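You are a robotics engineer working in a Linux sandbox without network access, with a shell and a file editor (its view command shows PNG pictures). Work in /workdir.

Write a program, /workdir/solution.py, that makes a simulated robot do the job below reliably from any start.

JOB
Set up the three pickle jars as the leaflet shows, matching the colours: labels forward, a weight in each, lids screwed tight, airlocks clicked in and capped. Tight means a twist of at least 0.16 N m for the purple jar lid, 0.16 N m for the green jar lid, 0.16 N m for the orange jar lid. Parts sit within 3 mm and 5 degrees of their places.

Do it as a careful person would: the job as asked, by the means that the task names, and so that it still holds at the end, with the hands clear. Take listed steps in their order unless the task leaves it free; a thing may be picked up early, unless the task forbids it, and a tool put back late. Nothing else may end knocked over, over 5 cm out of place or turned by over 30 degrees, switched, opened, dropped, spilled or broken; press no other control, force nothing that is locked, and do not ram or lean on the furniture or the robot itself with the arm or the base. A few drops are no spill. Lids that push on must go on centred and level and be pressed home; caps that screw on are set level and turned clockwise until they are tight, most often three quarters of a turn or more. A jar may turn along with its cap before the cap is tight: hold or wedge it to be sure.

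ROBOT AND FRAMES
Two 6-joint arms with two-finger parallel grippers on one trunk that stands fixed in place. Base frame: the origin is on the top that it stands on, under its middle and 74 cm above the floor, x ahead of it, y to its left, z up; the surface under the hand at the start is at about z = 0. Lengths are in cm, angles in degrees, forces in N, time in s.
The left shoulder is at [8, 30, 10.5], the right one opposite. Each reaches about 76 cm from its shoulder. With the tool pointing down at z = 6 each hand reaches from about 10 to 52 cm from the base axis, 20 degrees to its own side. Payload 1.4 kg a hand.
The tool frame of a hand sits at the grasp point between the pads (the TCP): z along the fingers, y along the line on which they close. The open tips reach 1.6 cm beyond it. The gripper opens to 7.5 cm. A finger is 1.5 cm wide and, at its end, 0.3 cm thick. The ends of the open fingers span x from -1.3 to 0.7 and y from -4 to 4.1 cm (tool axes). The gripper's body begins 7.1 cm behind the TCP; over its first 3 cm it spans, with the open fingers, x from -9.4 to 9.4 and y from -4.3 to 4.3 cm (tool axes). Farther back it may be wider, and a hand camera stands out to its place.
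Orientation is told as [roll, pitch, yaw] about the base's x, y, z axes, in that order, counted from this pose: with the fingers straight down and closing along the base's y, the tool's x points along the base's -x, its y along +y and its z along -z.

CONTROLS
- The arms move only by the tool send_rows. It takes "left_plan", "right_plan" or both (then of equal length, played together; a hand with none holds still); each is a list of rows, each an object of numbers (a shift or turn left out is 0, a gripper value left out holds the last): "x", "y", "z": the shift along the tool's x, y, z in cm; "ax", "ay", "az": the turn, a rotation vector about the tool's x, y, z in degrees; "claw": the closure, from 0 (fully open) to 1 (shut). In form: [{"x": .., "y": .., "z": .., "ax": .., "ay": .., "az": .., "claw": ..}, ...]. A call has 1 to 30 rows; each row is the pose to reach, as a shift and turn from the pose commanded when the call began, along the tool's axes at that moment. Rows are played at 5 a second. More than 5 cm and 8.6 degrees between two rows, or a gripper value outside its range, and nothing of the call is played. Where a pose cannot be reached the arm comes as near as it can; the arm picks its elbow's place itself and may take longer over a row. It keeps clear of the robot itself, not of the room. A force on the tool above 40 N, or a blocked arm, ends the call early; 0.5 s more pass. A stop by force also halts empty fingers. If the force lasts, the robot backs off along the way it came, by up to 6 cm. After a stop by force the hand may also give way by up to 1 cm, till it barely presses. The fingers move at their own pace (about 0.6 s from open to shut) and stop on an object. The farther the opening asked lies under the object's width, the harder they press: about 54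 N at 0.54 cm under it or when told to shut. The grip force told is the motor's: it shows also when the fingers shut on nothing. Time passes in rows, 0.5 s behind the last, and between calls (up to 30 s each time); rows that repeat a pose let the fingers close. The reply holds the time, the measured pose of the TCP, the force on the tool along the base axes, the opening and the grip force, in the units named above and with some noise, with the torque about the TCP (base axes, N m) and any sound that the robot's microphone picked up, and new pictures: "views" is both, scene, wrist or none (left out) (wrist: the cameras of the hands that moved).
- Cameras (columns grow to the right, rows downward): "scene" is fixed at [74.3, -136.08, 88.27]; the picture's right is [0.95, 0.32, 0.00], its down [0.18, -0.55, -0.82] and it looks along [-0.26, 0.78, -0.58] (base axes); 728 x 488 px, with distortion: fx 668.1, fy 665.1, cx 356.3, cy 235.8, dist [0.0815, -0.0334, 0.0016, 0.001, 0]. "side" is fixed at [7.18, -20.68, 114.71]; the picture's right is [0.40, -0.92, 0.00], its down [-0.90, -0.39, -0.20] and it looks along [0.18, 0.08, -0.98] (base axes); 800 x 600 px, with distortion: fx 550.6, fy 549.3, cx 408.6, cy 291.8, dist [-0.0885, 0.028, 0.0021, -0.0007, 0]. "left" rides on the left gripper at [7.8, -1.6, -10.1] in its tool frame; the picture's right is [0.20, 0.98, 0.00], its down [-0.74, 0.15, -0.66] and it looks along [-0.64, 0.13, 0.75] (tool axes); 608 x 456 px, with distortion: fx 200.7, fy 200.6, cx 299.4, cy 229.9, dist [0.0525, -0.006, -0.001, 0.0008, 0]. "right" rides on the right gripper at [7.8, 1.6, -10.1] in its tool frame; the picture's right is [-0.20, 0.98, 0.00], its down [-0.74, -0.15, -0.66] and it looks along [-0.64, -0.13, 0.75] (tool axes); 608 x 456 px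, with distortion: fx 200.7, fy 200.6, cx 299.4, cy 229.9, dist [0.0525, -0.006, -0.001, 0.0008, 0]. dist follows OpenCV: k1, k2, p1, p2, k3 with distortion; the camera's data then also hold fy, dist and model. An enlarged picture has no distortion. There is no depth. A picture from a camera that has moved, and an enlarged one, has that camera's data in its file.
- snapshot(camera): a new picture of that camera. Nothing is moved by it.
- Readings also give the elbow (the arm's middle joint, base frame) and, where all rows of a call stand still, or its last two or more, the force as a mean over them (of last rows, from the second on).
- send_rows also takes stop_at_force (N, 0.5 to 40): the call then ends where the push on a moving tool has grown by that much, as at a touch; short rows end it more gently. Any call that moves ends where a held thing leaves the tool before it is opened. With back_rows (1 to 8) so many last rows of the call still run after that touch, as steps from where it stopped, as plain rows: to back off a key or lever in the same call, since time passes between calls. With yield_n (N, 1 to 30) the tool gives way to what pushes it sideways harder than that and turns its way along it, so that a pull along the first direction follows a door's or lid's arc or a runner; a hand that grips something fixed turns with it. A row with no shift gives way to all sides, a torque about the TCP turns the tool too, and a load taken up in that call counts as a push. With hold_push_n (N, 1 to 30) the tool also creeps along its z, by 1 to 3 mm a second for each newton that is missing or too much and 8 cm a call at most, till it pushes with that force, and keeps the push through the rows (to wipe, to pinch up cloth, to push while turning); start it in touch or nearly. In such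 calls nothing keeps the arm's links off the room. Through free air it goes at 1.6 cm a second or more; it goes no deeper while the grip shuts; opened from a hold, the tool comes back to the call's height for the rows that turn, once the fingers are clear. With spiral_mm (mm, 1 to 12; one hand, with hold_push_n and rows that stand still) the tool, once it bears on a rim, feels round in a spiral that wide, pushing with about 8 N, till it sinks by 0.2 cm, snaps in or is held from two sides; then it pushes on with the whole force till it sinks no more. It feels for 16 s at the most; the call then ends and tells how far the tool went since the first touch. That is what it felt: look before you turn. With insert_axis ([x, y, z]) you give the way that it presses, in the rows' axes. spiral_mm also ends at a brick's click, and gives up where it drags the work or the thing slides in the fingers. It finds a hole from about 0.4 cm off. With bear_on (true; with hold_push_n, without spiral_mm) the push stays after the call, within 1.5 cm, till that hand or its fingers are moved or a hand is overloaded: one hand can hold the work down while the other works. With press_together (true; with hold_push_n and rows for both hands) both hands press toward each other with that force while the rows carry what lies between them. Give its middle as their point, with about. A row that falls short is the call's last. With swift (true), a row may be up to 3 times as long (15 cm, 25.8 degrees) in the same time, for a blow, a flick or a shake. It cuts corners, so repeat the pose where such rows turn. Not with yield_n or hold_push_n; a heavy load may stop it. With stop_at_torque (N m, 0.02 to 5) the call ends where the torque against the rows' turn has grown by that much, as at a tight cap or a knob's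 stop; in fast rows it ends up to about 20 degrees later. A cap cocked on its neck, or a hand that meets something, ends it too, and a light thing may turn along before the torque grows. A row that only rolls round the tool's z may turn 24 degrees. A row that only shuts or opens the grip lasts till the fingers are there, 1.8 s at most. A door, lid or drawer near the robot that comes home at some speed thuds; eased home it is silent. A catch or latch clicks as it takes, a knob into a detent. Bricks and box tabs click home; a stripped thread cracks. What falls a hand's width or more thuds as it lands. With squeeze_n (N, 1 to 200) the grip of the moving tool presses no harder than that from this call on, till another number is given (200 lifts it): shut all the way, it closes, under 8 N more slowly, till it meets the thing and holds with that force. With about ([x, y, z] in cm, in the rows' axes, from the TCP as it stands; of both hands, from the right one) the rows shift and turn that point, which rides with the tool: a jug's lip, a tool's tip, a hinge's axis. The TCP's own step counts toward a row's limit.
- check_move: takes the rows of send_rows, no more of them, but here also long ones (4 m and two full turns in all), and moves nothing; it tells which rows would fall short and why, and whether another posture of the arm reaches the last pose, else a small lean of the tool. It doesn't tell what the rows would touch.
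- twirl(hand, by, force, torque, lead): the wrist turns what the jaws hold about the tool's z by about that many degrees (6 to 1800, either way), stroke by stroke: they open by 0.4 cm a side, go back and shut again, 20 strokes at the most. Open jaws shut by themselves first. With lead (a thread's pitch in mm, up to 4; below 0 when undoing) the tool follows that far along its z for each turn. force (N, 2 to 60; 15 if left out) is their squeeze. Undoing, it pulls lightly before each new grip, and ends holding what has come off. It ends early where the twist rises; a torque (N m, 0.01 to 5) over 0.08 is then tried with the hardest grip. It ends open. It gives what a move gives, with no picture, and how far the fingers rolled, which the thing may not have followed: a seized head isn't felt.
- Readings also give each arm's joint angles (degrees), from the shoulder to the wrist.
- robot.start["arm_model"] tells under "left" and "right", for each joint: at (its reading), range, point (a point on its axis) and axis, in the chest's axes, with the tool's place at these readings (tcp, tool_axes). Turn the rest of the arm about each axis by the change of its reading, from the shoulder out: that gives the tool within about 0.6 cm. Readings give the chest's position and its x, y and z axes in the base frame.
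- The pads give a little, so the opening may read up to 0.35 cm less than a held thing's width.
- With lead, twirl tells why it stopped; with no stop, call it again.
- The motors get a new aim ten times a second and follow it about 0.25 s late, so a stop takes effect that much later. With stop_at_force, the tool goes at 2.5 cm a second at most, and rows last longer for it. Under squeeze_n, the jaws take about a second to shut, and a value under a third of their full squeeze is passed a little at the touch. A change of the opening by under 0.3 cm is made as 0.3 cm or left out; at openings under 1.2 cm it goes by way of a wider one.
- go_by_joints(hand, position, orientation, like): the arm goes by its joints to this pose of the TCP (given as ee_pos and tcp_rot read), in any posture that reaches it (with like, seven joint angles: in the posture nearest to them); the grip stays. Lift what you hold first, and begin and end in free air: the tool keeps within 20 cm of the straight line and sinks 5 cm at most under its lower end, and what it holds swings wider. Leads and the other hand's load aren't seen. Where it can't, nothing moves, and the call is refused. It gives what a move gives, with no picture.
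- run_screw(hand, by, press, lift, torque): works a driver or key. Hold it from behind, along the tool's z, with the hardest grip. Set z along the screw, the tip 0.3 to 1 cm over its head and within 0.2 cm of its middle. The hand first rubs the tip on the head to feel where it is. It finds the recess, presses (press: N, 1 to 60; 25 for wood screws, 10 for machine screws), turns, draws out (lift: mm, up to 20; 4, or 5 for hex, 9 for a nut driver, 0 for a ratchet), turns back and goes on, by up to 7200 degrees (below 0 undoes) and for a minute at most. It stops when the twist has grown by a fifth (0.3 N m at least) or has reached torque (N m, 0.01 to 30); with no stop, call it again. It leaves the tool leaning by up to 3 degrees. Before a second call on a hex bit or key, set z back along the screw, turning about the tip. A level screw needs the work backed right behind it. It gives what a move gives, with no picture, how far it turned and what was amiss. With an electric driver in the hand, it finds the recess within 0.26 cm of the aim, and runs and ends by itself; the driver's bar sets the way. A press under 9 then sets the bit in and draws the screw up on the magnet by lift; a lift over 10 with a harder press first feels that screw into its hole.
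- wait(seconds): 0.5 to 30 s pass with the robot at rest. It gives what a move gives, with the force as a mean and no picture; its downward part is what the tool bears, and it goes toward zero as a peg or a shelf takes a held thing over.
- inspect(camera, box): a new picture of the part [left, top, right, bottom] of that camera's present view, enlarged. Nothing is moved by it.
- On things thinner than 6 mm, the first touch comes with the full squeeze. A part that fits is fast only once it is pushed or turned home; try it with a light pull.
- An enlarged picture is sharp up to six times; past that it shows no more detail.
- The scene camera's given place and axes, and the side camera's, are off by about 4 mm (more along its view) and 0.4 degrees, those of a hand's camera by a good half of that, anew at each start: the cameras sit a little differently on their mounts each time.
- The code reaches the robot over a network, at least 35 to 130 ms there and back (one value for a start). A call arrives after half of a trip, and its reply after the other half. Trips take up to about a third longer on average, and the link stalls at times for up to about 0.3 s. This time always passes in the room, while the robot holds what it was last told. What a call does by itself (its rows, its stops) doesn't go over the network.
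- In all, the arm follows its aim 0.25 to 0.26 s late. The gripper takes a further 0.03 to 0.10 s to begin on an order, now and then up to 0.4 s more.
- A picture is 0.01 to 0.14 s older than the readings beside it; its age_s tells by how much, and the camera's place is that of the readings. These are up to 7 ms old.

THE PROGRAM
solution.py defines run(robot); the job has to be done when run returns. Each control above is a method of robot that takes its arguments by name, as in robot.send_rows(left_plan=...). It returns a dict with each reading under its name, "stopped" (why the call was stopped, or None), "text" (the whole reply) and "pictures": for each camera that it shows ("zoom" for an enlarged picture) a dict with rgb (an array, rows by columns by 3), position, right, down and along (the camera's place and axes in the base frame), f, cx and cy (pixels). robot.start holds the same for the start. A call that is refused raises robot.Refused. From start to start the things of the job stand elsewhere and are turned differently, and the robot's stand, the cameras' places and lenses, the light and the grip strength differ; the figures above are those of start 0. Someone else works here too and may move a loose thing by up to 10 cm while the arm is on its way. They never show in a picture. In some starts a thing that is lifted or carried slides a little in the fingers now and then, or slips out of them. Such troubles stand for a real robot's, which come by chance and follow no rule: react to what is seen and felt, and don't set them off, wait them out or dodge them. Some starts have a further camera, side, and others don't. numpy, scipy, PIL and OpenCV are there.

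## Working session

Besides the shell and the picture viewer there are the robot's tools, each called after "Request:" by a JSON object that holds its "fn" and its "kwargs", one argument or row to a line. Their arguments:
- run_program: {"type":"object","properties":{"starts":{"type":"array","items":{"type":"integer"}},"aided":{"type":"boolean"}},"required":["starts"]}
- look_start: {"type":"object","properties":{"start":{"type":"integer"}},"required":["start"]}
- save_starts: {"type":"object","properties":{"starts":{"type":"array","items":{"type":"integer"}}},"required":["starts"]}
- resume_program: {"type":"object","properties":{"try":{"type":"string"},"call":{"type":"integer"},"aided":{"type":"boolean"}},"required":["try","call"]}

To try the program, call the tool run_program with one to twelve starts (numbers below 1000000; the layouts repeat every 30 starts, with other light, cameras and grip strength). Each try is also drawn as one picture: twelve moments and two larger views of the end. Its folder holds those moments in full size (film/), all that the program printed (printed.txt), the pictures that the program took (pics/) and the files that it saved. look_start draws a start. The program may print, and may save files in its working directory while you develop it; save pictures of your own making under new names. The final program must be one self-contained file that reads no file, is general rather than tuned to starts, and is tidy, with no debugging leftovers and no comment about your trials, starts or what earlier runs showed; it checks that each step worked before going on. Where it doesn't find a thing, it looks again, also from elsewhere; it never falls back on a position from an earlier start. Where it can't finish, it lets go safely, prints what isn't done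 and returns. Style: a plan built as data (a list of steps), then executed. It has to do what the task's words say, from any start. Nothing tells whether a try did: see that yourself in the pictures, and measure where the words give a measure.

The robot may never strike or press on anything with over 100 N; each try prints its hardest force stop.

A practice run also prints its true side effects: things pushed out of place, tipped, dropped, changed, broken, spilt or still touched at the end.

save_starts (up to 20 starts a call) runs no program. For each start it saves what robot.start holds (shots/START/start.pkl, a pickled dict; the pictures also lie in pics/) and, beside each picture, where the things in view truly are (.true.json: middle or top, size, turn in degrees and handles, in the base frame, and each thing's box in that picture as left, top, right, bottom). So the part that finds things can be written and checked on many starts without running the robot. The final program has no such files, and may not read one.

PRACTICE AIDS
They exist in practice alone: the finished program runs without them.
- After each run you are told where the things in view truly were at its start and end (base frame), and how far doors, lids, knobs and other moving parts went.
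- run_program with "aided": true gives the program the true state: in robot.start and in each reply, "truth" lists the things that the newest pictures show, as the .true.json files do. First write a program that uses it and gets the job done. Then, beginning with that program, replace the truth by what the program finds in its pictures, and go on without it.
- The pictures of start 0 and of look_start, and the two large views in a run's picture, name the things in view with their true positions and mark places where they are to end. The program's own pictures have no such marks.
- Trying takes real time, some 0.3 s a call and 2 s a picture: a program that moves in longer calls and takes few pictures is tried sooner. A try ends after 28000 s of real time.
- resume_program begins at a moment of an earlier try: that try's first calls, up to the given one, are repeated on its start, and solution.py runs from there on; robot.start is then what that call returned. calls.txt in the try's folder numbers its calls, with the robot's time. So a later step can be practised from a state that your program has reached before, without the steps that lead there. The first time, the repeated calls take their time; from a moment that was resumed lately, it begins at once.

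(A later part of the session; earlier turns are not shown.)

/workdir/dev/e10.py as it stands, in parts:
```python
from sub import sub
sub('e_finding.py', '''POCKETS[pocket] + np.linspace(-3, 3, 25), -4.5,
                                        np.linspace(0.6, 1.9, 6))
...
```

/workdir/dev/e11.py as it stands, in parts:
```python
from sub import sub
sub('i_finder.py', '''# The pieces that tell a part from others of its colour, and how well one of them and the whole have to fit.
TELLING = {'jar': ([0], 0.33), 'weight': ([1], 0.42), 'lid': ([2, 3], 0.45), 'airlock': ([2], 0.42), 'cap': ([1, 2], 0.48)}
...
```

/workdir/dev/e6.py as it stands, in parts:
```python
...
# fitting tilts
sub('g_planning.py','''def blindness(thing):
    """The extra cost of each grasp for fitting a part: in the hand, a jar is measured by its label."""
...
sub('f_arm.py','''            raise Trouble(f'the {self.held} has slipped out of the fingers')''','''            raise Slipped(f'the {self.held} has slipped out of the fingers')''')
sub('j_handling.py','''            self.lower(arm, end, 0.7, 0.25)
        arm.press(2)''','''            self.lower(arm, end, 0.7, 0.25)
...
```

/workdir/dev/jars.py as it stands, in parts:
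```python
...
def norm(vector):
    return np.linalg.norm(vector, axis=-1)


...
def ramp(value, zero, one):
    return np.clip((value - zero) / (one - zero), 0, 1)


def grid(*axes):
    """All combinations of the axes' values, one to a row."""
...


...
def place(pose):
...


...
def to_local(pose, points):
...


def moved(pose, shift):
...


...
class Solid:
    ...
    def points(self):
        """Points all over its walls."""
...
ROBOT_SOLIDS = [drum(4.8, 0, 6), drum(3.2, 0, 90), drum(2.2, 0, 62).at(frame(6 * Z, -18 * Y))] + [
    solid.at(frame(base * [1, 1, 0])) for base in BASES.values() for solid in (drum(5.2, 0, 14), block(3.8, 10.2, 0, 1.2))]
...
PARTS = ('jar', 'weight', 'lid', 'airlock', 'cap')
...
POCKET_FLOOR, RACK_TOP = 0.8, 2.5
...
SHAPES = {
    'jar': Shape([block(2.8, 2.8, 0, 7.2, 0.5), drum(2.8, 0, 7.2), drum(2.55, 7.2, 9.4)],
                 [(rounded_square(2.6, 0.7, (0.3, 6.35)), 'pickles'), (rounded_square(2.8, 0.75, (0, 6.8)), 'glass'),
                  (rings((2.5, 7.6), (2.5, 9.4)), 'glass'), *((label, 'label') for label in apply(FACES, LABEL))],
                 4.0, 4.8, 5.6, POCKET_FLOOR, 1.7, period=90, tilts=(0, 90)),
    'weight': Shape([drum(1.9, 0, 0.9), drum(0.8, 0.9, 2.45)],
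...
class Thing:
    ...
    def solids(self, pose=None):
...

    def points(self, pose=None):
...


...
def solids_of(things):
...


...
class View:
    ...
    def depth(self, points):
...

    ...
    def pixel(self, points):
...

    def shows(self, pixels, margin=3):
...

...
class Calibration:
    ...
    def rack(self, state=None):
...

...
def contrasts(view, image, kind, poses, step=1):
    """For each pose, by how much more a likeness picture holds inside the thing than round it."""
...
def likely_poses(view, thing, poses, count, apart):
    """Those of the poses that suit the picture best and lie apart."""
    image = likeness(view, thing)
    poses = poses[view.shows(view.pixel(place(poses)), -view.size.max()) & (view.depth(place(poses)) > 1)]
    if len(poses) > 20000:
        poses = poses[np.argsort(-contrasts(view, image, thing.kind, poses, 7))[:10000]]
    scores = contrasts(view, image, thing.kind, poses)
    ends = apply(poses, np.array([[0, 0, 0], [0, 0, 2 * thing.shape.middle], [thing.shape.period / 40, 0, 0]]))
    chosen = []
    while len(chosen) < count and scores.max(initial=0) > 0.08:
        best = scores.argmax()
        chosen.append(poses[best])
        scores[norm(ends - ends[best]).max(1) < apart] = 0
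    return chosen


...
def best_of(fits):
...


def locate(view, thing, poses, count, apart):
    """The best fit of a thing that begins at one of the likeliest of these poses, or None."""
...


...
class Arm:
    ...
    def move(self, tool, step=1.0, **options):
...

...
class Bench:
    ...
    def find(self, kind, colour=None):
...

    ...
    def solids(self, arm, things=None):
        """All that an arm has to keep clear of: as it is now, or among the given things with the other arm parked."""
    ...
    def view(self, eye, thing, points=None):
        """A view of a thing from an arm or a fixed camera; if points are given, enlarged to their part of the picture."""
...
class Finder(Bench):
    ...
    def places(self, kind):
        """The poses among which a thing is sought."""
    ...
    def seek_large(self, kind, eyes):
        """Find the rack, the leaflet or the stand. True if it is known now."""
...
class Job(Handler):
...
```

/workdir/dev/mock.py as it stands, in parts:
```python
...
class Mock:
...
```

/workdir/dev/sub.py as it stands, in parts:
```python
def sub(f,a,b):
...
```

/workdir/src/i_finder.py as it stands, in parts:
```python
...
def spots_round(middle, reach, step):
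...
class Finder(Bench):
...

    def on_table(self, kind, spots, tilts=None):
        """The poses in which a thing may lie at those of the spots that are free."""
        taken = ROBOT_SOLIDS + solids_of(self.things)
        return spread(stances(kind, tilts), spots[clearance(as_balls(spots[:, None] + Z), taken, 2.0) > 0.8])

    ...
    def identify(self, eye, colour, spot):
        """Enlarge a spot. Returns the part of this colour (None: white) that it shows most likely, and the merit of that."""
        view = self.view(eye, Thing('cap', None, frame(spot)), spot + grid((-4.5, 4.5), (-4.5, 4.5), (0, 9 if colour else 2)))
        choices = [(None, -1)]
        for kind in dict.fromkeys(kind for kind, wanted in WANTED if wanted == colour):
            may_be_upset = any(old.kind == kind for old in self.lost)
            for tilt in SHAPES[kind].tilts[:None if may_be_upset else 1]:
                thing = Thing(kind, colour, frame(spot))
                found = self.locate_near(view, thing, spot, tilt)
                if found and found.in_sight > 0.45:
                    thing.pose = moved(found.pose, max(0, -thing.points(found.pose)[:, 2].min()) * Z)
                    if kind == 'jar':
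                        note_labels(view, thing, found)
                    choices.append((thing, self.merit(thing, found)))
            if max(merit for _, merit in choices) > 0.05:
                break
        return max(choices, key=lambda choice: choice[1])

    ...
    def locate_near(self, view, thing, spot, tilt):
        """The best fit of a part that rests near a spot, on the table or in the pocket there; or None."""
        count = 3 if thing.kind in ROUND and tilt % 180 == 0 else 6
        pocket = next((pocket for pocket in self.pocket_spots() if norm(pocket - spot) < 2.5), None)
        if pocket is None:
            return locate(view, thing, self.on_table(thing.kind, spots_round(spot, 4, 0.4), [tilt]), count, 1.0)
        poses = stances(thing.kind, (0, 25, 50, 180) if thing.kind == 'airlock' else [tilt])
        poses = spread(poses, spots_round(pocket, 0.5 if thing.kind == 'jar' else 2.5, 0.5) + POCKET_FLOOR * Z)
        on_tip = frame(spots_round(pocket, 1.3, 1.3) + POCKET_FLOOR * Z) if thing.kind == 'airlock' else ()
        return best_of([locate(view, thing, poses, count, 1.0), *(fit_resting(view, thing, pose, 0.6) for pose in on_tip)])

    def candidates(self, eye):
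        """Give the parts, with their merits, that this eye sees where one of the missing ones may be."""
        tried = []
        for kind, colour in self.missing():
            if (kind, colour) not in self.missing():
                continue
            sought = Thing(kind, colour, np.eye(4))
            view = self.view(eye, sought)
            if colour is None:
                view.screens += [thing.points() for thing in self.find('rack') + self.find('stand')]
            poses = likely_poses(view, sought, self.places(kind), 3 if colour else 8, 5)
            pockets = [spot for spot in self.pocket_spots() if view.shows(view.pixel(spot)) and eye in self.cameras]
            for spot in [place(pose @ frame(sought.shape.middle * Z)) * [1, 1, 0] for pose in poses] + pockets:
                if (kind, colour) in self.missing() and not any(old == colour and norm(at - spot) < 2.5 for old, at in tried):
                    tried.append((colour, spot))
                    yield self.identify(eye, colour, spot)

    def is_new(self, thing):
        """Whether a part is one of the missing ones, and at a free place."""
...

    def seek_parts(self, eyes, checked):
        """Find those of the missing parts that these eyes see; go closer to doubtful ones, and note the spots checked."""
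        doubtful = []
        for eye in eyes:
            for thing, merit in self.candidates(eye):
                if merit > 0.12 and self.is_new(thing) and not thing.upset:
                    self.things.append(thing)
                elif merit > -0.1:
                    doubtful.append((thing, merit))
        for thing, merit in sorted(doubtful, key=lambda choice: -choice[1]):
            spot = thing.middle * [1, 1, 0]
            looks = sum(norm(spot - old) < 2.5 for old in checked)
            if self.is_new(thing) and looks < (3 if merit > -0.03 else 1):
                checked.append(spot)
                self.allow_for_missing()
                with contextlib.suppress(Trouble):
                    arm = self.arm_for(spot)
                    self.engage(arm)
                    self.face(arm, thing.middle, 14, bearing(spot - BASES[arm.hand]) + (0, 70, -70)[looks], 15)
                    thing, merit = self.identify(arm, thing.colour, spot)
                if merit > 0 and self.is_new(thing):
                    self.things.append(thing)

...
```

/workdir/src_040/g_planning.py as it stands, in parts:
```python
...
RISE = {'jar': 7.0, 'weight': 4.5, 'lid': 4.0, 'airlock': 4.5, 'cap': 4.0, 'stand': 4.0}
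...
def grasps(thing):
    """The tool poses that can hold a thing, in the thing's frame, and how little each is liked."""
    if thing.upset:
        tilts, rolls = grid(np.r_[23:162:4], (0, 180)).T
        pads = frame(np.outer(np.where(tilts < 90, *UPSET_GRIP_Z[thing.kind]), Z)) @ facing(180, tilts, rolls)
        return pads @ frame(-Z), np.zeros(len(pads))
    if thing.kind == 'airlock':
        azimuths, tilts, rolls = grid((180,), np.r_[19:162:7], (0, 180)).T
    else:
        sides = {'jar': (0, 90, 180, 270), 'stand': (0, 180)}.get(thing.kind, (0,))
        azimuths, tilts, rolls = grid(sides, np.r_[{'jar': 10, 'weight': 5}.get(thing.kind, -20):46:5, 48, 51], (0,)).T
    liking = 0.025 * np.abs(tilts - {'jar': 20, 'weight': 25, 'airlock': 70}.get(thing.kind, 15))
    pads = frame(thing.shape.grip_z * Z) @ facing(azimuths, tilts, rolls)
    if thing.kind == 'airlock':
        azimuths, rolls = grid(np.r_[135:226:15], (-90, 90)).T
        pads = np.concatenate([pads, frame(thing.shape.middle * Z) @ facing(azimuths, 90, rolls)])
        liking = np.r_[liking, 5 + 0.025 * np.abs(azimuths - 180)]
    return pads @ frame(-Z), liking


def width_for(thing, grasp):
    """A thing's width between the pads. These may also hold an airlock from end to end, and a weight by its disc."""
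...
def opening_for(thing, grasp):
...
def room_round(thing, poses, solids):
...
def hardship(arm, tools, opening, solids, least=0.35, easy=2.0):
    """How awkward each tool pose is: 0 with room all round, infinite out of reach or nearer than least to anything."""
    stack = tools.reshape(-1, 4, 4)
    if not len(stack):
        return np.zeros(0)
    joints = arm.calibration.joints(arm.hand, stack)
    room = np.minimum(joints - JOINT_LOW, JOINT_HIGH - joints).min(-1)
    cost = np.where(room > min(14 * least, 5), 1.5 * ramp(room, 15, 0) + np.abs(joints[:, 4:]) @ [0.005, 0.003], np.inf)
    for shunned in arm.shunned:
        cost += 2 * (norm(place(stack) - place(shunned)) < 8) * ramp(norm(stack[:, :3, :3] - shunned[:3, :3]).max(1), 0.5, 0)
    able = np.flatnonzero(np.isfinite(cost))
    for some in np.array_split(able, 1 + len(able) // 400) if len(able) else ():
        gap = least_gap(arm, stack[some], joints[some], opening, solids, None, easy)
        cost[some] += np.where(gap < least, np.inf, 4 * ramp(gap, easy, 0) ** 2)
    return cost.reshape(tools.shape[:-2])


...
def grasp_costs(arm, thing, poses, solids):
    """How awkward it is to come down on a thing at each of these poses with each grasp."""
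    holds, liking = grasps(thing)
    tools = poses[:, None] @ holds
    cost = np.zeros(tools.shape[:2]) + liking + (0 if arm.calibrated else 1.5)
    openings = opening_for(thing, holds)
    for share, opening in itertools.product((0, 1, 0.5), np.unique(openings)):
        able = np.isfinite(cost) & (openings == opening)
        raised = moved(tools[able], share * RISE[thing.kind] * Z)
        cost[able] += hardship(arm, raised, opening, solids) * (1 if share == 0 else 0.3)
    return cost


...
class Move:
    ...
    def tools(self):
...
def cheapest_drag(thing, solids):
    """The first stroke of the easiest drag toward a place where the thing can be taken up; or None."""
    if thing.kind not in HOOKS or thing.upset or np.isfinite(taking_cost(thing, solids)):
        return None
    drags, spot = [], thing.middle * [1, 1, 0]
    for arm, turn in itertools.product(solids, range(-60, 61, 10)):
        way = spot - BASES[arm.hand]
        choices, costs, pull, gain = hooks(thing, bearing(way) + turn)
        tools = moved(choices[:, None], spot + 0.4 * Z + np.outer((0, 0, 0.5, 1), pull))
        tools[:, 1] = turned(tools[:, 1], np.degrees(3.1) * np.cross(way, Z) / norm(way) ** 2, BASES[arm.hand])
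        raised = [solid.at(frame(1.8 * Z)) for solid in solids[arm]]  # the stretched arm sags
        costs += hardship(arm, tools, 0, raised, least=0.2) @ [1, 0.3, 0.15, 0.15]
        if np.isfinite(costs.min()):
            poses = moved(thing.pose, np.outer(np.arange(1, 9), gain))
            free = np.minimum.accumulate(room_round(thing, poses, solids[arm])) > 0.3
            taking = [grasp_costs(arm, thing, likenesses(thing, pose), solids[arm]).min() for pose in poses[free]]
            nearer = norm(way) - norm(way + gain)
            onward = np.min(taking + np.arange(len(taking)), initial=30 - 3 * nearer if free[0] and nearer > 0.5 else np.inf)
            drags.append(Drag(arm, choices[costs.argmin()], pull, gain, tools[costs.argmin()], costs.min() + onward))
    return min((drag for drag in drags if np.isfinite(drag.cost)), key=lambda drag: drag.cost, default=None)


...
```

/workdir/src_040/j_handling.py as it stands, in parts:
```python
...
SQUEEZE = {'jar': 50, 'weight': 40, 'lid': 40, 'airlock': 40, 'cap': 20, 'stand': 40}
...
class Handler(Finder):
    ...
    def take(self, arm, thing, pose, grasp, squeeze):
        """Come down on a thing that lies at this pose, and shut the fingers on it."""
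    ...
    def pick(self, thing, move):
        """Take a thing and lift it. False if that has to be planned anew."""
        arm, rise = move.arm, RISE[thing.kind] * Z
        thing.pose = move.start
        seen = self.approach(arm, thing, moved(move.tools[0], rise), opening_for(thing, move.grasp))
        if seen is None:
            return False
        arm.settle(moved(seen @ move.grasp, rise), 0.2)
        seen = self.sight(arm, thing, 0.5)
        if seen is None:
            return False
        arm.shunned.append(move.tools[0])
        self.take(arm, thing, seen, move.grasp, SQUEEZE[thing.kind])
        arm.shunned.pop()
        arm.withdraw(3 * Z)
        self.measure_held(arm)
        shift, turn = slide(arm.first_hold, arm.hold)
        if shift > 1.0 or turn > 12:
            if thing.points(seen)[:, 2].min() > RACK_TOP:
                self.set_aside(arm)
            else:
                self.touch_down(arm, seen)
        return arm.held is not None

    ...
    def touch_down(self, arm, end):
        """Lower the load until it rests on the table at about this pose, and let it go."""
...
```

View /tmp/m.png

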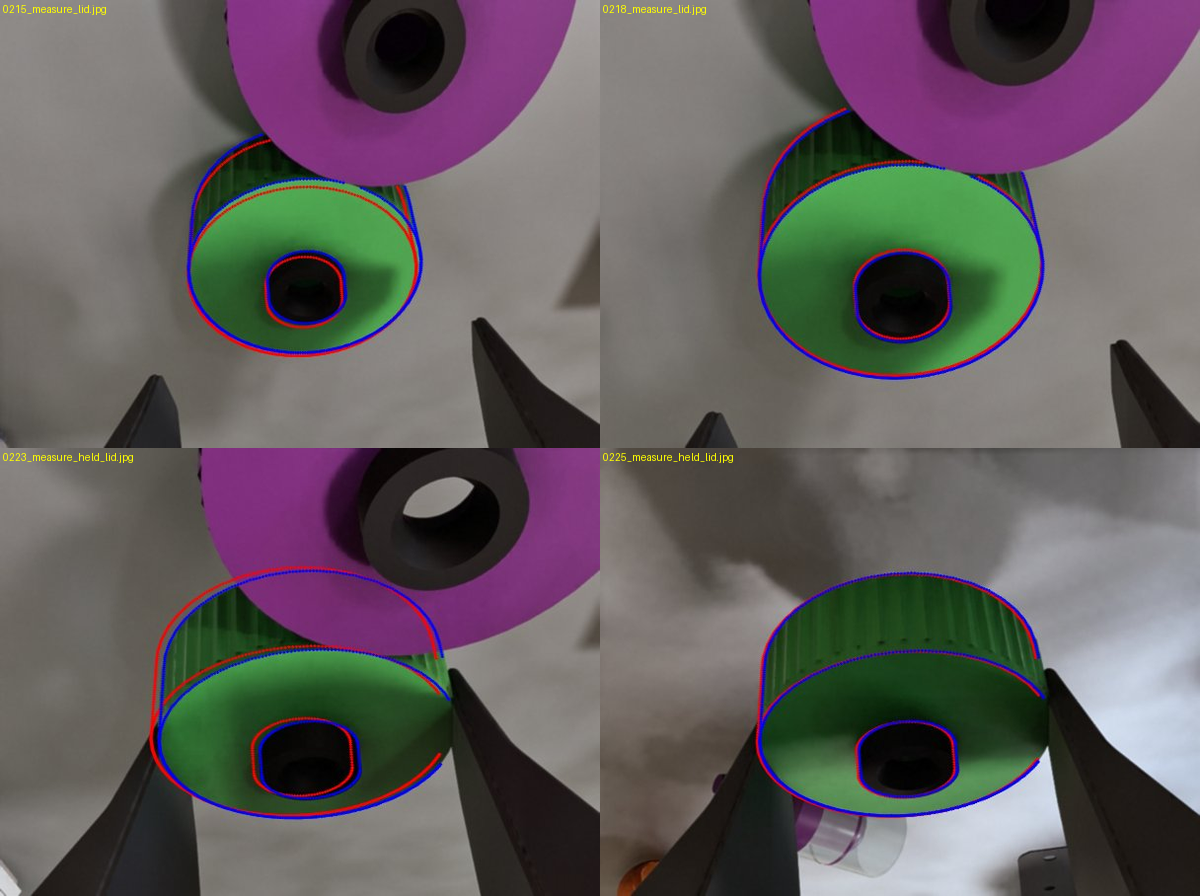

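```bash
cd /workdir; tail -qn1 runs/041_*/printed.txt runs/040_*/printed.txt | cut -c1-150; free -m; cp -r src src_041; cd dev; cat sub.py; cat > e12.py <<'EOF'
from sub import sub
# higher jar grasps, firmer shunning, shut fingers, drag margin
sub('g_planning.py','''    if thing.kind == 'airlock':
        azimuths, rolls = grid(np.r_[135:226:15], (-90, 90)).T
''','''    if thing.kind == 'jar':  # it may also be held close under its shoulder
        pads, liking = np.concatenate([pads, moved(pads, 1.3 * Z)]), np.r_[liking, liking + 4]
    if thing.kind == 'airlock':
        azimuths, rolls = grid(np.r_[135:226:15], (-90, 90)).T
''')
sub('g_planning.py','''        cost += 2 * (norm(place(stack) - place(shunned)) < 8) * ramp(norm(stack[:, :3, :3] - shunned[:3, :3]).max(1), 0.5, 0)
''','''        apart, turn = norm(place(stack) - place(shunned)), norm(stack[:, :3, :3] - shunned[:3, :3]).max(1)
        cost += 2 * (apart < 8) * ramp(turn, 0.5, 0) + 5 * (apart < 0.8) * ramp(turn, 0.7, 0.3)
''')
sub('g_planning.py','''    openings = opening_for(thing, holds)
    for share, opening in itertools.product((0, 1, 0.5), np.unique(openings)):
        able = np.isfinite(cost) & (openings == opening)
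        raised = moved(tools[able], share * RISE[thing.kind] * Z)
        cost[able] += hardship(arm, raised, opening, solids) * (1 if share == 0 else 0.3)
    return cost
''','''    wide, shut = opening_for(thing, holds), width_for(thing, holds)
    for share, openings, weight in ((0, wide, 0.9), (1, wide, 0.3), (0.5, wide, 0.3), (0, shut, 0.1)):
        for opening in np.unique(openings):
            able = np.isfinite(cost) & (openings == opening)
            cost[able] += weight * hardship(arm, moved(tools[able], share * RISE[thing.kind] * Z), opening, solids)
    return cost
''')
sub('g_planning.py','''    drags, spot = [], thing.middle * [1, 1, 0]
''','''    drags, spot = [], thing.middle * [1, 1, 0]
''')
sub('g_planning.py','''            poses = moved(thing.pose, np.outer(np.arange(1, 9), gain))
            free = np.minimum.accumulate(room_round(thing, poses, solids[arm])) > 0.3
''','''            poses = moved(thing.pose, np.outer(np.arange(1, 9), gain))
            margin = np.clip(room_round(thing, thing.pose, solids[arm]), 0.3, 1.2)  # ribbed rims that touch may cling
            free = np.minimum.accumulate(room_round(thing, poses, solids[arm])) > margin
''')
sub('j_handling.py','''        arm.shunned.append(move.tools[0])
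        self.take(arm, thing, seen, move.grasp, SQUEEZE[thing.kind])
''','''        lying = thing.pose
        arm.shunned.append(lying @ move.grasp)
        self.take(arm, thing, seen, move.grasp, SQUEEZE[thing.kind])
''')
sub('j_handling.py','''                self.touch_down(arm, seen)
''','''                self.touch_down(arm, lying)
''')
sub('j_handling.py','''            if thing.points(seen)[:, 2].min() > RACK_TOP:
''','''            if thing.points(lying)[:, 2].min() > RACK_TOP - 0.5:
''')
# parts that have dropped onto the rack
sub('i_finder.py','''        """The poses in which a thing may lie at those of the spots that are free."""
        taken = ROBOT_SOLIDS + solids_of(self.things)
''','''        """The poses in which a thing may lie at those of the spots that are free; once lost, on top of the rack too."""
        if self.was_lost(kind):
            over_rack = (np.abs(to_local(self.calibration.rack(), spots))[:, :2] < (15, 4.5)).all(1)
            spots = spots + np.outer(over_rack, RACK_TOP * Z)
        taken = ROBOT_SOLIDS + solids_of(self.things)
''')
sub('i_finder.py','''    def on_table(self''','''    def was_lost(self, kind):
        return any(old.kind == kind for old in self.lost)

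    def on_table(self''')
sub('i_finder.py','''            may_be_upset = any(old.kind == kind for old in self.lost)
            for tilt in SHAPES[kind].tilts[:None if may_be_upset else 1]:
''','''            for tilt in SHAPES[kind].tilts[:None if self.was_lost(kind) else 1]:
''')
sub('i_finder.py','''        if pocket is None:
            return locate(view, thing, self.on_table(thing.kind, spots_round(spot, 4, 0.4), [tilt]), count, 1.0)
''','''        outside = None
        if pocket is None or self.was_lost(thing.kind):
            outside = locate(view, thing, self.on_table(thing.kind, spots_round(spot, 4, 0.4), [tilt]), count, 1.0)
        if pocket is None:
            return outside
''')
sub('i_finder.py','''        return best_of([locate(view, thing, poses, count, 1.0), *(''','''        return best_of([outside, locate(view, thing, poses, count, 1.0), *(''')
sub('i_finder.py','''                if merit > 0.12 and self.is_new(thing) and not thing.upset:
''','''                if merit > 0.12 and self.is_new(thing) and not self.lies_oddly(thing):
''')
sub('i_finder.py','''    def seek_parts(self''','''    def lies_oddly(self, thing):
        """Whether a part has fallen over, or onto the rack."""
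        return thing.upset or self.was_lost(thing.kind) and thing.points()[:, 2].min() > POCKET_FLOOR / 2

    def seek_parts(self''')
sub('i_finder.py','''            if colour is None:
                view.screens''','''            if colour is None and not self.was_lost(kind):
                view.screens''')
EOF
python e12.py && ./build.sh && grep -n "was_lost" ../src/*.py
```

```text
calls | 1103 | t | 1688.0 | cpu 319 | MB | 505 | 841: the green airlock is no longer where it was
calls | 368 | t | 520.7 | cpu 137 | MB | 482 | 254: the left hand is held back | 266: the left hand is held back | 278: the left hand is held back | 2
calls | 710 | t | 1390.7 | cpu 741 | MB | 485 | 234: the purple lid is no longer where it was | 245: BAD purple lid 1.7 | 249: the purple lid is out o
calls | 1154 | t | 1968.7 | cpu 293 | MB | 477
calls | 1328 | t | 2181.3 | cpu 304 | MB | 489
calls | 1021 | t | 1608.9 | cpu 257 | MB | 479 | 748: the purple airlock has slipped out of the fingers
calls | 1056 | t | 1707.9 | cpu 243 | MB | 486 | 1011: the cap sits too askew in the fingers
calls | 1615 | t | 2767.5 | cpu 670 | MB | 479 | 644: the purple lid is no longer where it was | 658: BAD purple lid 14.1
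calls | 445 | t | 976.8 | cpu 71 | MB | 493 | 117: the rack's labels cannot be made out | 152: the rack's labels cannot be made out | 188: the rack's 
calls | 961 | t | 1604.0 | cpu 253 | MB | 486
calls | 1014 | t | 1527.6 | cpu 253 | MB | 475 | 259: the weight is no longer where it was | 338: the purple airlock is no longer where it was | 783: 
calls | 1399 | t | 2260.4 | cpu 506 | MB | 486 | 475: the cap is no longer where it was | 502: BAD stand 4.5
               total        used        free      shared  buff/cache   available
Mem:            3984         433        3311          13         535        3551
Swap:              0           0           0
def sub(f,a,b):
    f='/workdir/src/'+f if '/' not in f else f
    s=open(f).read(); assert s.count(a)==1,(f,a,s.count(a)); open(f,'w').write(s.replace(a,b))
../src/i_finder.py:39:    def was_lost(self, kind):
../src/i_finder.py:44:        if self.was_lost(kind):
../src/i_finder.py:83:            for tilt in SHAPES[kind].tilts[:None if self.was_lost(kind) else 1]:
../src/i_finder.py:115:        if pocket is None or self.was_lost(thing.kind):
../src/i_finder.py:132:            if colour is None and not self.was_lost(kind):
../src/i_finder.py:148:        return thing.upset or self.was_lost(thing.kind) and thing.points()[:, 2].min() > POCKET_FLOOR / 2
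```

```bash
cd /workdir/dev; cat > e13.py <<'EOF'
from sub import sub
sub('i_finder.py','''            if colour is None and not self.was_lost(kind):
                view.screens += [thing.points() for thing in self.find('rack') + self.find('stand')]
''','''            if colour is None:
                view.screens += [thing.points() for thing in self.find('stand') + ([] if self.was_lost(kind) else self.find('rack'))]
''')
sub('i_finder.py','''        return any(old.kind == kind for old in self.lost)
''','''        """Whether a part of this kind has gone astray, so that it may lie anyhow."""
        return kind in PARTS and any(old.kind == kind for old in self.lost)
''')
EOF
python e13.py; ./build.sh; cat mockjob.py; sed -n 1,140p mock.py
```

```text
import sys,time; sys.path.insert(0,'/workdir/dev')
from harness import *
from jars import *
import mock, common, jars
BIG=pickle.load(open('/workdir/dev/big.pkl','rb'))
YAWS=pickle.load(open('/workdir/dev/yaws.pkl','rb'))
def true_things(i):
    th=[]
    for j in [i]+([i+30] if i<10 else []):
      for t in common.truth(j):
        if (YAWS.get((i,t['name']),t['yaw'])-t['yaw'])%180==90: t=dict(t,yaw=YAWS[i,t['name']])
        x=from_truth(t)
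        if x.kind=='leaflet': continue
        if not any(o.kind==x.kind and o.colour==x.colour and norm(o.middle-x.middle)<1 for o in th): th.append(x)
    return th
class MockJob(Job):
    def say(s,*a): print(*a,file=s.out,flush=True)
    def measure(s,arm,thing,doubt=1.0): return thing.pose
    def measure_held(s,arm): return True
    def sight_rack(s,arm): return s.calibration.rack()
    def review(s,*a): pass
    def search(s): pass
    def seek_large(s,*a): return True
    def read_label(s,jar): return 0
    def confirm(s,*a): pass
    def off_centre(s,arm,w): return place(w.pose),None
    def find_cocked(s,*a): return None
    def neck_offset(s,*a): return None
    def under_lid(s,colour):
        w=s.fitted('weight',colour); arm=s.arm_for(w.middle); s.engage(arm); out=[]
        for turn in (-50,50):
            s.face(arm,w.middle,7,bearing(w.middle-BASES[arm.hand])+turn,40); out.append(to_local(w.pose,place(arm.camera)).round(0))
        s.say('   under',arm.hand,*out); s.checked=getattr(s,'checked',0)+1
        return 0.3*(s.checked==2)
    def sink(s,arm,seat): super().sink(arm,seat); return True
    def pick(s,thing,move):
        s.say('   pick',thing,move.arm.hand,'cost %.1f'%move.cost,'final' if move.final else 'via',thing.middle,'->',place(move.end),'tilts',180-lean(move.tools)); s.picks+=1; s.worst=max(s.worst,move.cost)
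        return super().pick(thing,move)
    def drag(s,thing,drag):
        s.say('   drag',thing,drag.arm.hand,'cost %.1f'%drag.cost,thing.middle,drag.gain); s.drags+=1
        return super().drag(thing,drag)
    def clear_for(s,thing,action,blockers):
        s.say('   clear for',thing,[str(b) for b in blockers]); s.clears+=1
        return super().clear_for(thing,action,blockers)
    def stroke(s,arm,lid,point):
        t=super().stroke(arm,lid,point); s.say('   stroke',arm.hand,len(t)*5,'tilt %.0f'%(180-lean(t[0]))); s.short=min(s.short,len(t)*5); return t
    def attempt(s,action):
        def act():
            try: return action()
            except Trouble as e: s.say('   !!',e); s.troubles.append(str(e)); raise
        s.say(getattr(action,'func',action).__name__,getattr(action,'args',''),'calls',s.robot.calls,'cpu %.0f'%(time.process_time()-s.t0))
        return super().attempt(act)
def grip(arm,thing,squeeze,width=None): arm.set_opening(width or thing.shape.grip_width)
def bear(arm,most): arm.snaps+=1
ofollow=Arm.follow
def follow(arm,tools,**o):
    if 'stop_at_torque' in o:
        arm.k=getattr(arm,'k',0)+1
        if arm.k%4 in(3,0): return 'torque'
    return ofollow(arm,tools,**o)
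Arm.squeeze=lambda arm,force: None
Arm.grip=grip; Arm.bear_down=bear; Arm.follow=follow
def setup(i,out=sys.stdout):
    R=mock.Mock(i); B=MockJob(R); B.picks=B.drags=B.clears=B.worst=0; B.short=999; B.out=out; B.troubles=[]; B.t0=time.process_time()
    B.things=true_things(i); d=BIG[i]; cam='scene' if i in(24,) else 'side'
    rack=d[cam].pose; leaf=max((d.get((c,'leaflet')) for c in('side','scene') if d.get((c,'leaflet'))),key=lambda f:f.quality).pose
    if (place(leaf)-place(rack))@rack[:3,1]<0: rack=rack@spin(Z,180)
    B.calibration.state[-3:]=*place(rack)[:2],bearing(rack[:3,0]); B.things+=[Thing('rack',None,B.calibration.rack()),Thing('leaflet',None,leaf)]
    if not B.find('stand') and d.get((cam,'stand')): B.things.append(Thing('stand',None,d[cam,'stand'].pose))
    B.pockets=dict(zip(COLOURS,POCKETS)); B.homes=[Thing('stand',None,t.pose) for t in B.find('stand')]; B.fence_in(); return R,B
def one(i):
    with open(f'/tmp/mock{i}.txt','w') as out:
        try:
            R,B=setup(i,out); miss=B.missing()
            for kind,colour in miss: B.things.append(Thing(kind,colour,resting(Thing(kind,colour,np.eye(4)),np.array([[20.+7*len(B.missing()),-45]]),[0])[0,0]))
            B.engage(B.arms['right'])
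            with contextlib.redirect_stdout(out): ok=B.execute(B.plan())
            r=f'{i} {"ok" if ok else "FAIL"} missing {len(miss)} calls {R.calls} rows {R.rows} cpu {time.process_time()-B.t0:.0f} picks {B.picks} drags {B.drags} clears {B.clears} worst {B.worst:.1f} stroke {B.short} left {B.arms["left"].calibrated} {B.troubles[:3]}'
        except Exception as e:
            import traceback; traceback.print_exc(file=out); r=f'{i} EXC {e!r}'
    print(r,flush=True)
if __name__=='__main__':
    from multiprocessing import Pool
    ids=[int(a) for a in sys.argv[1:]] or range(30)
    with Pool(2) as p: list(p.imap_unordered(one,ids))
import numpy as np, copy, jars as J, common
from scipy.spatial.transform import Rotation
class Mock:
    class Refused(Exception): pass
    def __init__(s,i):
        s.start=common.load(i); s.T={h:J.read_pose(s.start,h) for h in J.BASES}; s.w={h:7.5 for h in J.BASES}; s.rows=0; s.calls=0
        s.mount={h:np.linalg.inv(s.T[h])@J.camera_pose(s.start['pictures'][h]) for h in J.BASES}
    def reply(s):
        r={'stopped':None,'text':'','t':s.rows/5+s.calls/2}
        for h,T in s.T.items():
            r[h+'_ee_pos']=T[:3,3].round(2).tolist(); r[h+'_tcp_rot']=Rotation.from_matrix((T@J.FINGERS_DOWN)[:3,:3]).as_euler('xyz',degrees=True).round(1).tolist()
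            r[h+'_grip_width']=s.w[h]; r[h+'_contact_force']=[0,0,0]; r[h+'_finger_force']=0
        return r
    def send_rows(s,**kw):
        s.calls+=1
        for h in J.BASES:
            rows=kw.get(h+'_plan')
            if rows:
                assert len(rows)<=30
                v=np.array([[0]*6]+[[r.get(k,0) for k in ('x','y','z','ax','ay','az')] for r in rows]); Ts=s.T[h]@J.frame(v[:,:3],v[:,3:])
                d=J.between(Ts[:-1],Ts[1:]); assert J.norm(d[:,:3]).max()<=5 and J.norm(d[:,3:]).max()<=8.6,d
                s.T[h]=Ts[-1]; s.rows+=len(rows)
                if 'claw' in rows[-1]: s.w[h]=7.5*(1-rows[-1]['claw'])
        return s.reply()
    def pic(s,cam):
        p=dict(s.start['pictures'][cam])
        if cam in s.T:
            C=s.T[cam]@s.mount[cam]; p.update(position=C[:3,3],right=C[:3,0],down=C[:3,1],along=C[:3,2])
        return p
    def snapshot(s,camera): return dict(s.reply(),pictures={camera:s.pic(camera)})
    def inspect(s,camera,box): return dict(s.reply(),pictures={'zoom':s.pic(camera)})
    def wait(s,seconds): return s.reply()
```

```bash
cd /workdir; cat src/d_vision.py
```

```text
# ---------------------------------------------------------------- measuring in pictures

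# Each colour's hues (where they begin, are sure, and end) and the saturation at which it is sure.
HUES = {'purple': ((270, 288, 346, 360), 0.42), 'green': ((48, 62, 132, 150), 0.42),
        'orange': ((12, 20, 31, 38), 0.5), 'wood': ((24, 32, 48, 58), 0.33)}
ON_TOP = ('top', 'dark', 'bright', 'hollow')  # the looks of pieces that show from above only


def saturation(rgb):
    return np.ptp(rgb, axis=-1) / (rgb.max(-1) + 12)


def tint(rgb, colour, faint=False):
    """How surely (0 to 1) the pixels have this colour, which is faint behind glass."""
    hues, sure = HUES[colour]
    hue = cv2.cvtColor(np.float32(rgb), cv2.COLOR_RGB2HSV)[..., 0] if rgb.size else rgb[..., 0]
    strength = np.interp(saturation(rgb), (0.04, 0.16, sure), (0, 0.7, 1)) if faint else ramp(saturation(rgb), 0.14, sure)
    return np.float32(np.interp(hue, hues, (0, 1, 1, 0)) * strength)


def edge_likeness(look, colour, inner, outer):
    """How well (0 to 1) the colours inside and outside an edge suit a piece with this look."""
    light = (inner.sum(-1) + 20) / (outer.sum(-1) + 20)
    if look in ('paint', 'pickles', 'wood'):
        colour = 'wood' if look == 'wood' else colour
        return ramp(tint(inner, colour) - tint(outer, colour), 0.12, 0.5)
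    if look in ('plastic', 'thin plastic'):
        as_vivid = ramp(np.ptp(outer, axis=-1) / (np.ptp(inner, axis=-1) + 1), 0.5, 0.85)
        return ramp(tint(inner, colour) - tint(outer, colour) * as_vivid, 0.12, 0.5) * (1 if look == 'plastic' else 0.5)
    if look == 'dark':
        return tint(outer, colour) * ramp(light, 0.87, 0.6)
    if look == 'hollow':
        return 0.5 * tint(outer, 'wood') * ramp(light, 0.92, 0.7)
    if look == 'cavity':
        return ramp(light, 0.95, 0.8) * (tint(outer, colour) if colour else ramp(saturation(outer), 0.35, 0.2))
    if look == 'glass':
        return 0.6 - 0.5 * tint(inner, colour) * ramp(tint(outer, colour), 0.6, 0.2)
    if look == 'label':
        return ramp((inner.min(-1) + 10) / (outer.min(-1) + 10), 1.2, 1.6) * ramp(saturation(outer) - saturation(inner), 0.04, 0.16)
    if look == 'top':
        return tint(inner, colour) * ramp(light, 1.05, 1.2)
    if look == 'bright':
        return ramp(saturation(inner), 0.35, 0.2) * ramp(light, 1.02, 1.15)
    return ramp(saturation(inner), 0.5, 0.35)


def camera_pose(picture):
    u, _, v = np.linalg.svd(np.column_stack([picture['right'], picture['down'], picture['along']]))
    pose = frame(picture['position'])
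    pose[:3, :3] = u @ v
    return pose


class View:
    """A picture with its camera's pose and lens, and the convex point sets that hide parts of it."""

    def __init__(self, picture, pose, balance, screens=()):
        self.image = cv2.GaussianBlur(picture['rgb'].astype(np.float32), (0, 0), 0.7) * np.float32(balance)
        self.size = np.array(self.image.shape[1::-1])
        self.focal = np.array([picture['f'], picture.get('fy', picture['f'])])
        self.centre = np.array([picture['cx'], picture['cy']])
        self.lens = picture.get('dist', (0, 0, 0, 0))[:4]
        self.pose = pose
        self.screens = list(screens)

    def depth(self, points):
        return (points - place(self.pose)) @ self.pose[:3, 2]

    def flat(self, points):
        local = to_local(self.pose, points)
        return local[..., :2] / np.maximum(local[..., 2:], 0.05)

    def pixel(self, points):
        x, y = np.moveaxis(self.flat(points), -1, 0)
        k1, k2, p1, p2 = self.lens
        r2 = np.minimum(x * x + y * y, 4)
        scale = 1 + k1 * r2 + k2 * r2 * r2
        bent = [x * scale + 2 * p1 * x * y + p2 * (r2 + 2 * x * x), y * scale + p1 * (r2 + 2 * y * y) + 2 * p2 * x * y]
        return np.stack(bent, -1) * self.focal + self.centre

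    def shows(self, pixels, margin=3):
        return ((pixels >= margin) & (pixels <= self.size - 1 - margin)).all(-1)

    def sample(self, pixels, image=None):
        image = self.image if image is None else image
        where = pixels.astype(np.float32).reshape(len(pixels), -1, 2)
        values = cv2.remap(image, where, None, cv2.INTER_LINEAR, borderMode=cv2.BORDER_REPLICATE)
        return values.reshape(pixels.shape[:-1] + image.shape[2:])

    def offset(self, seen, due):
        """The level shift from a point to the line of sight of another."""
        to_seen, to_due = seen - place(self.pose), due - place(self.pose)
        return to_seen * to_due[2] / to_seen[2] - to_due

    def hull(self, points):
        """The points that make the outline of a convex set, in order."""
        points = points[self.depth(points) > 0.8]
        if len(points) < 3:
            return points[:0]
        return points[cv2.convexHull(self.flat(points).astype(np.float32), returnPoints=False)[:, 0]]

    def covers(self, hull, points, margin):
        """Which points appear inside an outline, or within a margin (as an angle in radians) of it."""
        if len(hull) < 3:
            return np.zeros(len(points), bool)
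        corners = self.flat(hull)
        outward = unit(np.roll(corners, -1, 0) - corners)[:, ::-1] * [1, -1]
        return (self.flat(points) @ outward.T - (corners * outward).sum(1) < margin).all(1)

    def hides(self, points, margin=0.012):
        hidden = np.zeros(len(points), bool)
        for screen in self.screens:
            covered = self.covers(self.hull(screen), points, margin)
            if covered.any():
                walls = ConvexHull(screen).equations
                outward = walls[(points @ walls[:, :3].T + walls[:, 3]).argmax(1), :3]
                hidden |= covered & ((outward * unit(place(self.pose) - points)).sum(1) < 0.25)
        return hidden


def turned_away(piece, eye):
    """Whether a piece that shows from one side only has its back to the eye."""
    points, look = piece
    middle = points.mean(0)
    if look == 'label':
        return unit(eye - middle) @ unit(middle * [1, 1, 0]) < 0.3
    return look in ON_TOP and eye[2] < points[:, 2].min() + 1 or look == 'cavity' and eye[2] > -2


def outline(view, shape, pose):
    """The outline of a shape: its points in sight, their tangents and pieces, and what share of all they are."""
    hulls = [view.hull(apply(pose, points)) for points, _ in shape.pieces]
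    spacing = max(0.06, 2.5 * norm(place(pose) - place(view.pose)) / view.focal[0])
    parts, eye = [np.zeros((0, 7))], to_local(pose, place(view.pose))
    for index, hull in enumerate(hulls):
        if len(hull) < 3 or turned_away(shape.pieces[index], eye):
            continue
        sides = np.roll(hull, -1, 0) - hull
        ends = np.cumsum(norm(sides))
        along = np.arange(spacing / 2, ends[-1], spacing * (0.4 if shape.pieces[index][1] == 'label' else 1))
        side = np.searchsorted(ends, along)
        tangents = unit(sides[side])
        points = hull[side] + sides[side] - tangents * (ends[side] - along)[:, None]
        keep = np.ones(len(points), bool)
        for other, (_, look) in enumerate(shape.pieces):
            if other != index and look == shape.pieces[index][1] and look not in ('hollow', 'label'):
                keep &= ~view.covers(hulls[other], points, -0.001)
        parts.append(np.c_[points, tangents, np.full(len(points), index)][keep])
    edges = np.vstack(parts)
    seen = view.shows(view.pixel(edges[:, :3])) & ~view.hides(edges[:, :3])
    return edges[seen, :3], edges[seen, 3:6], edges[seen, 6], seen.sum() / max(len(seen), 1)


def edges_across(view, thing, pixels, outward, pieces, reach):
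    """The offsets and scores of the edges that lie on short lines across an outline."""
    steps = np.arange(-reach - 4, reach + 5)
    lines = pixels[:, None] + steps[:, None] * outward[:, None]
    along = outward[:, None, ::-1] * [1.5, -1.5]
    colours = sum(view.sample(lines + k * along) for k in (-1, 0, 1)) / 3
    slope = norm(colours[:, 2:] - colours[:, :-2]) * 160 / (colours[:, 1:-1].max(-1) + 40)
    before, peak, after = slope[:, 2:-4], slope[:, 3:-3], slope[:, 4:-2]
    inner, outer = (colours[:, 1:-7] + colours[:, 2:-6]) / 2, (colours[:, 6:-2] + colours[:, 7:-1]) / 2
    sharpness = peak - np.minimum(slope[:, :-6], slope[:, 6:])
    scores = ramp(np.minimum(sharpness, 3 * sharpness - peak), 3, 14) * (peak > before) * (peak >= after)
    scores *= view.shows(lines[:, 4:-4])
    for index, (_, look) in enumerate(thing.shape.pieces):
        own = pieces == index
        scores[own] *= edge_likeness(look, thing.colour, inner[own], outer[own])
    offsets = steps[4:-4] + 0.5 * (before - after) / np.minimum(before - 2 * peak + after, -1e-6)
    return np.where(scores > 0, offsets, 0), scores.astype(float)


def consensus(offsets, scores, slopes, amounts, blur, draws=600):
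    """Of many changes that put a few outline points on edges, the one that puts the most of them there."""
    count, reach = slopes.shape[1], offsets.shape[1] // 2
    if not scores.any():
        return -amounts
    drawn = np.random.default_rng(0).choice(scores.size, (draws, count + 1), p=scores.ravel() / scores.sum())
    chosen = slopes[drawn // scores.shape[1]] / blur
    stiffness = np.swapaxes(chosen, 1, 2) @ chosen + np.eye(count)
    pull = np.einsum('dpc,dp->dc', chosen, offsets.ravel()[drawn] / blur) - amounts
    changes = np.vstack([np.zeros(count), np.linalg.solve(stiffness, pull[..., None])[..., 0]])
    steps = np.arange(-reach, reach + 1)
    support = np.minimum(scores @ np.exp(-0.5 * ((steps[:, None] - steps) / blur) ** 2), 1)
    expected = np.rint(changes @ slopes.T).astype(int)
    found = support[np.arange(len(slopes)), np.clip(expected, -reach, reach) + reach] * (np.abs(expected) <= reach)
    return changes[(found.mean(1) - 0.003 * np.square(amounts + changes).sum(1)).argmax()]


@dataclass
class Fit:
    pose: np.ndarray
    quality: float  # the share of the visible outline that lies on a suitable edge
    in_sight: float  # the share of the outline that is visible
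    by_piece: list  # the quality of each piece's outline
    amounts: np.ndarray
    covariance: np.ndarray


def fit(view, thing, start, freedom, reaches=(20, 10, 5, 3)):
    """Move a thing from a start pose until its outline lies on the picture's edges.

    The columns of freedom are the shifts and turns (in the start's axes) that are one standard deviation.
    """
    count = freedom.shape[1]

    def pose_at(amounts):
        step = amounts @ freedom.T
        return start @ frame(step[..., :3], step[..., 3:])

    amounts, weights, stiffness = np.zeros(count), np.zeros(1), np.eye(count)
    for reach in reaches:
        pose = pose_at(amounts)
        points, tangents, pieces, in_sight = outline(view, thing.shape, pose)
        if len(points) < 12:
            return Fit(start, 0.0, 0.0, [0.0] * len(thing.shape.pieces), np.zeros(count), np.eye(count))
        pixels = view.pixel(points)
        outward = unit(view.pixel(points + 0.01 * tangents) - pixels)[:, ::-1] * [1, -1]
        offsets, scores = edges_across(view, thing, pixels, outward, pieces, reach)
        nudged = apply(pose_at(amounts + 1e-3 * np.eye(count)), to_local(pose, points))
        slopes = ((view.pixel(nudged) - pixels) * outward).sum(-1).T / 1e-3
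        change = consensus(offsets, scores, slopes, amounts, max(reach / 9, 1.0))
        for blur in np.repeat(np.geomspace(max(reach / 6, 1.5), max(reach / 12, 0.8), 3), 2):
            misses = offsets - (slopes @ change)[:, None]
            pulls = scores * np.exp(-0.5 * (misses / blur) ** 2)
            total = pulls.sum(1)
            weights = total / (total + 0.05)
            weighted = slopes.T * weights / (4 * blur * blur)
            stiffness = weighted @ slopes + np.eye(count)
            change += np.linalg.solve(stiffness, weighted @ ((pulls * misses).sum(1) / (total + 1e-9)) - amounts - change)
        amounts = amounts + change
    by_piece = [weights[pieces == index].sum() / max((pieces == index).sum(), 1) for index in range(len(thing.shape.pieces))]
    due = np.array([look != 'label' for _, look in thing.shape.pieces])[pieces.astype(int)]
    return Fit(pose_at(amounts), weights.sum() / max(due.sum(), 12), in_sight, by_piece, amounts, np.linalg.inv(stiffness))


def freedom(pose, about, axes, shifts, turns):
    """Freedom for a fit: spreads of shifts along the given axes, and of turns round them at a point."""
    axes, lever = pose[:3, :3].T @ axes, to_local(pose, about)
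    turning = axes * turns
    return np.block([[axes * shifts, np.radians(np.cross(lever, turning.T).T)], [np.zeros((3, 3)), turning]])


class Calibration:
    """A Kalman filter over both arms' errors and the rack's place, fed with pictures of the rack."""

    def __init__(self, mounts):
        self.mounts = mounts
        self.state = np.zeros(2 * len(ERROR_SPREAD) + 3)
        self.covariance = np.diag(np.square(2 * ERROR_SPREAD + [1.5, 1.5, 3.0]))

    def errors(self, hand, state=None):
        first = len(ERROR_SPREAD) * (hand == 'right')
        return (self.state if state is None else state)[..., first:first + len(ERROR_SPREAD)]

    def shift(self, hand, state=None):
        """What makes up for the errors in the working posture, where the TCP truly is where it reads."""
        posture = np.array([0, 25, 72.5, 82.5, 0, 0])
        return place(forward(hand, posture) - forward(hand, posture + joint_errors(posture, self.errors(hand, state))))

    def tool(self, hand, reading, state=None):
        """Where the tool truly is when it reads so."""
        joints = backward(hand, reading)
        return moved(forward(hand, joints + joint_errors(joints, self.errors(hand, state))), self.shift(hand, state))

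    def joints(self, hand, tool, straightest=ELBOW_BEND):
        """The joint readings at which the tool truly is there."""
        joints = backward(hand, moved(tool, -self.shift(hand)), straightest)
        return joints - joint_errors(joints, self.errors(hand))

    def camera(self, hand, reading, state=None):
        errors = self.errors(hand, state)
        return self.tool(hand, reading, state) @ frame(errors[..., 12:15], errors[..., 15:]) @ self.mounts[hand]

    def rack(self, state=None):
        x, y, yaw = np.moveaxis((self.state if state is None else state)[..., -3:], -1, 0)
        return frame(np.stack([x, y, 0 * x], -1), yaw[..., None] * Z)

    def learn(self, hand, reading, view, rack):
        """Take in a picture. Returns the rack's pose as this arm has to aim at it from here, or None."""
        states = self.state + 1e-3 * np.vstack([np.zeros(len(self.state)), np.eye(len(self.state))])
        seen = np.linalg.inv(self.camera(hand, reading, states)) @ self.rack(states)
        slopes = between(seen[0], seen[1:]).T / 1e-3
        start = view.pose @ seen[0]
        play = freedom(start, place(view.pose), np.eye(3), [0.06] * 3, [0.2] * 3)
        spread = np.linalg.cholesky(slopes @ self.covariance @ slopes.T + play @ play.T)
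        pixels = 2.5 * view.focal[0] * math.sqrt(np.square(spread[:3]).sum()) / norm(place(seen[0]))
        found = fit(view, rack, start, spread, search_reaches(pixels))
        if found.quality < 0.45 or found.in_sight < 0.12:
            return None
        gain = self.covariance @ slopes.T @ np.linalg.inv(spread).T
        self.state = self.state + gain @ found.amounts
        self.covariance = self.covariance + gain @ (found.covariance - np.eye(6)) @ gain.T
        return self.camera(hand, reading) @ np.linalg.inv(view.pose) @ found.pose


def search_reaches(pixels):
    """Ever shorter search lines for a fit whose start may be so many pixels off."""
    return [reach for reach in (48, 32, 20, 20, 10, 10) if reach < 1.6 * pixels] + [6, 4, 3]
```

```bash
cd /workdir/dev; cat > e14.py <<'EOF'
from sub import sub
sub('e_finding.py','''    poses = poses[view.shows(view.pixel(place(poses)), -view.size.max()) & (view.depth(place(poses)) > 1)]
    if len(poses) > 20000:
        poses = poses[np.argsort(-contrasts(view, image, thing.kind, poses, 7))[:10000]]
''','''    if len(poses) > 20000:
        rough = [contrasts(view, image, thing.kind, some, 7) for some in np.array_split(poses, len(poses) // 10000)]
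        poses = poses[np.argsort(-np.concatenate(rough))[:10000]]
    poses = poses[view.shows(view.pixel(place(poses)), -view.size.max()) & (view.depth(place(poses)) > 1)]
''')
EOF
python e14.py; ./build.sh; cat > tmem.py <<'EOF'
from harness import *
from jars import *
import mock, resource
def mb(): return resource.getrusage(0).ru_maxrss//1024
print('base',mb())
R=mock.Mock(3); B=Job(R); t=time.time()
print(B.seek_large('rack',B.cameras),mb(),time.time()-t); print(B.seek_large('leaflet',B.cameras),mb(),time.time()-t); print(B.seek_large('stand',B.cameras),mb(),time.time()-t)
for k,c in (('airlock','green'),('jar','green'),('cap',None)):
    th=Thing(k,c,np.eye(4)); v=B.view(B.cameras[0],th); p=likely_poses(v,th,B.places(k),3,5); print(k,len(p),mb(),time.time()-t)
EOF
OMP_NUM_THREADS=1 python tmem.py
```

```text
base 81
True 175 1.405362844467163
True 198 2.493961811065674
True 198 3.9105560779571533
airlock 3 198 4.675240516662598
jar 3 198 4.990528583526611
cap 3 212 5.19561767578125
```

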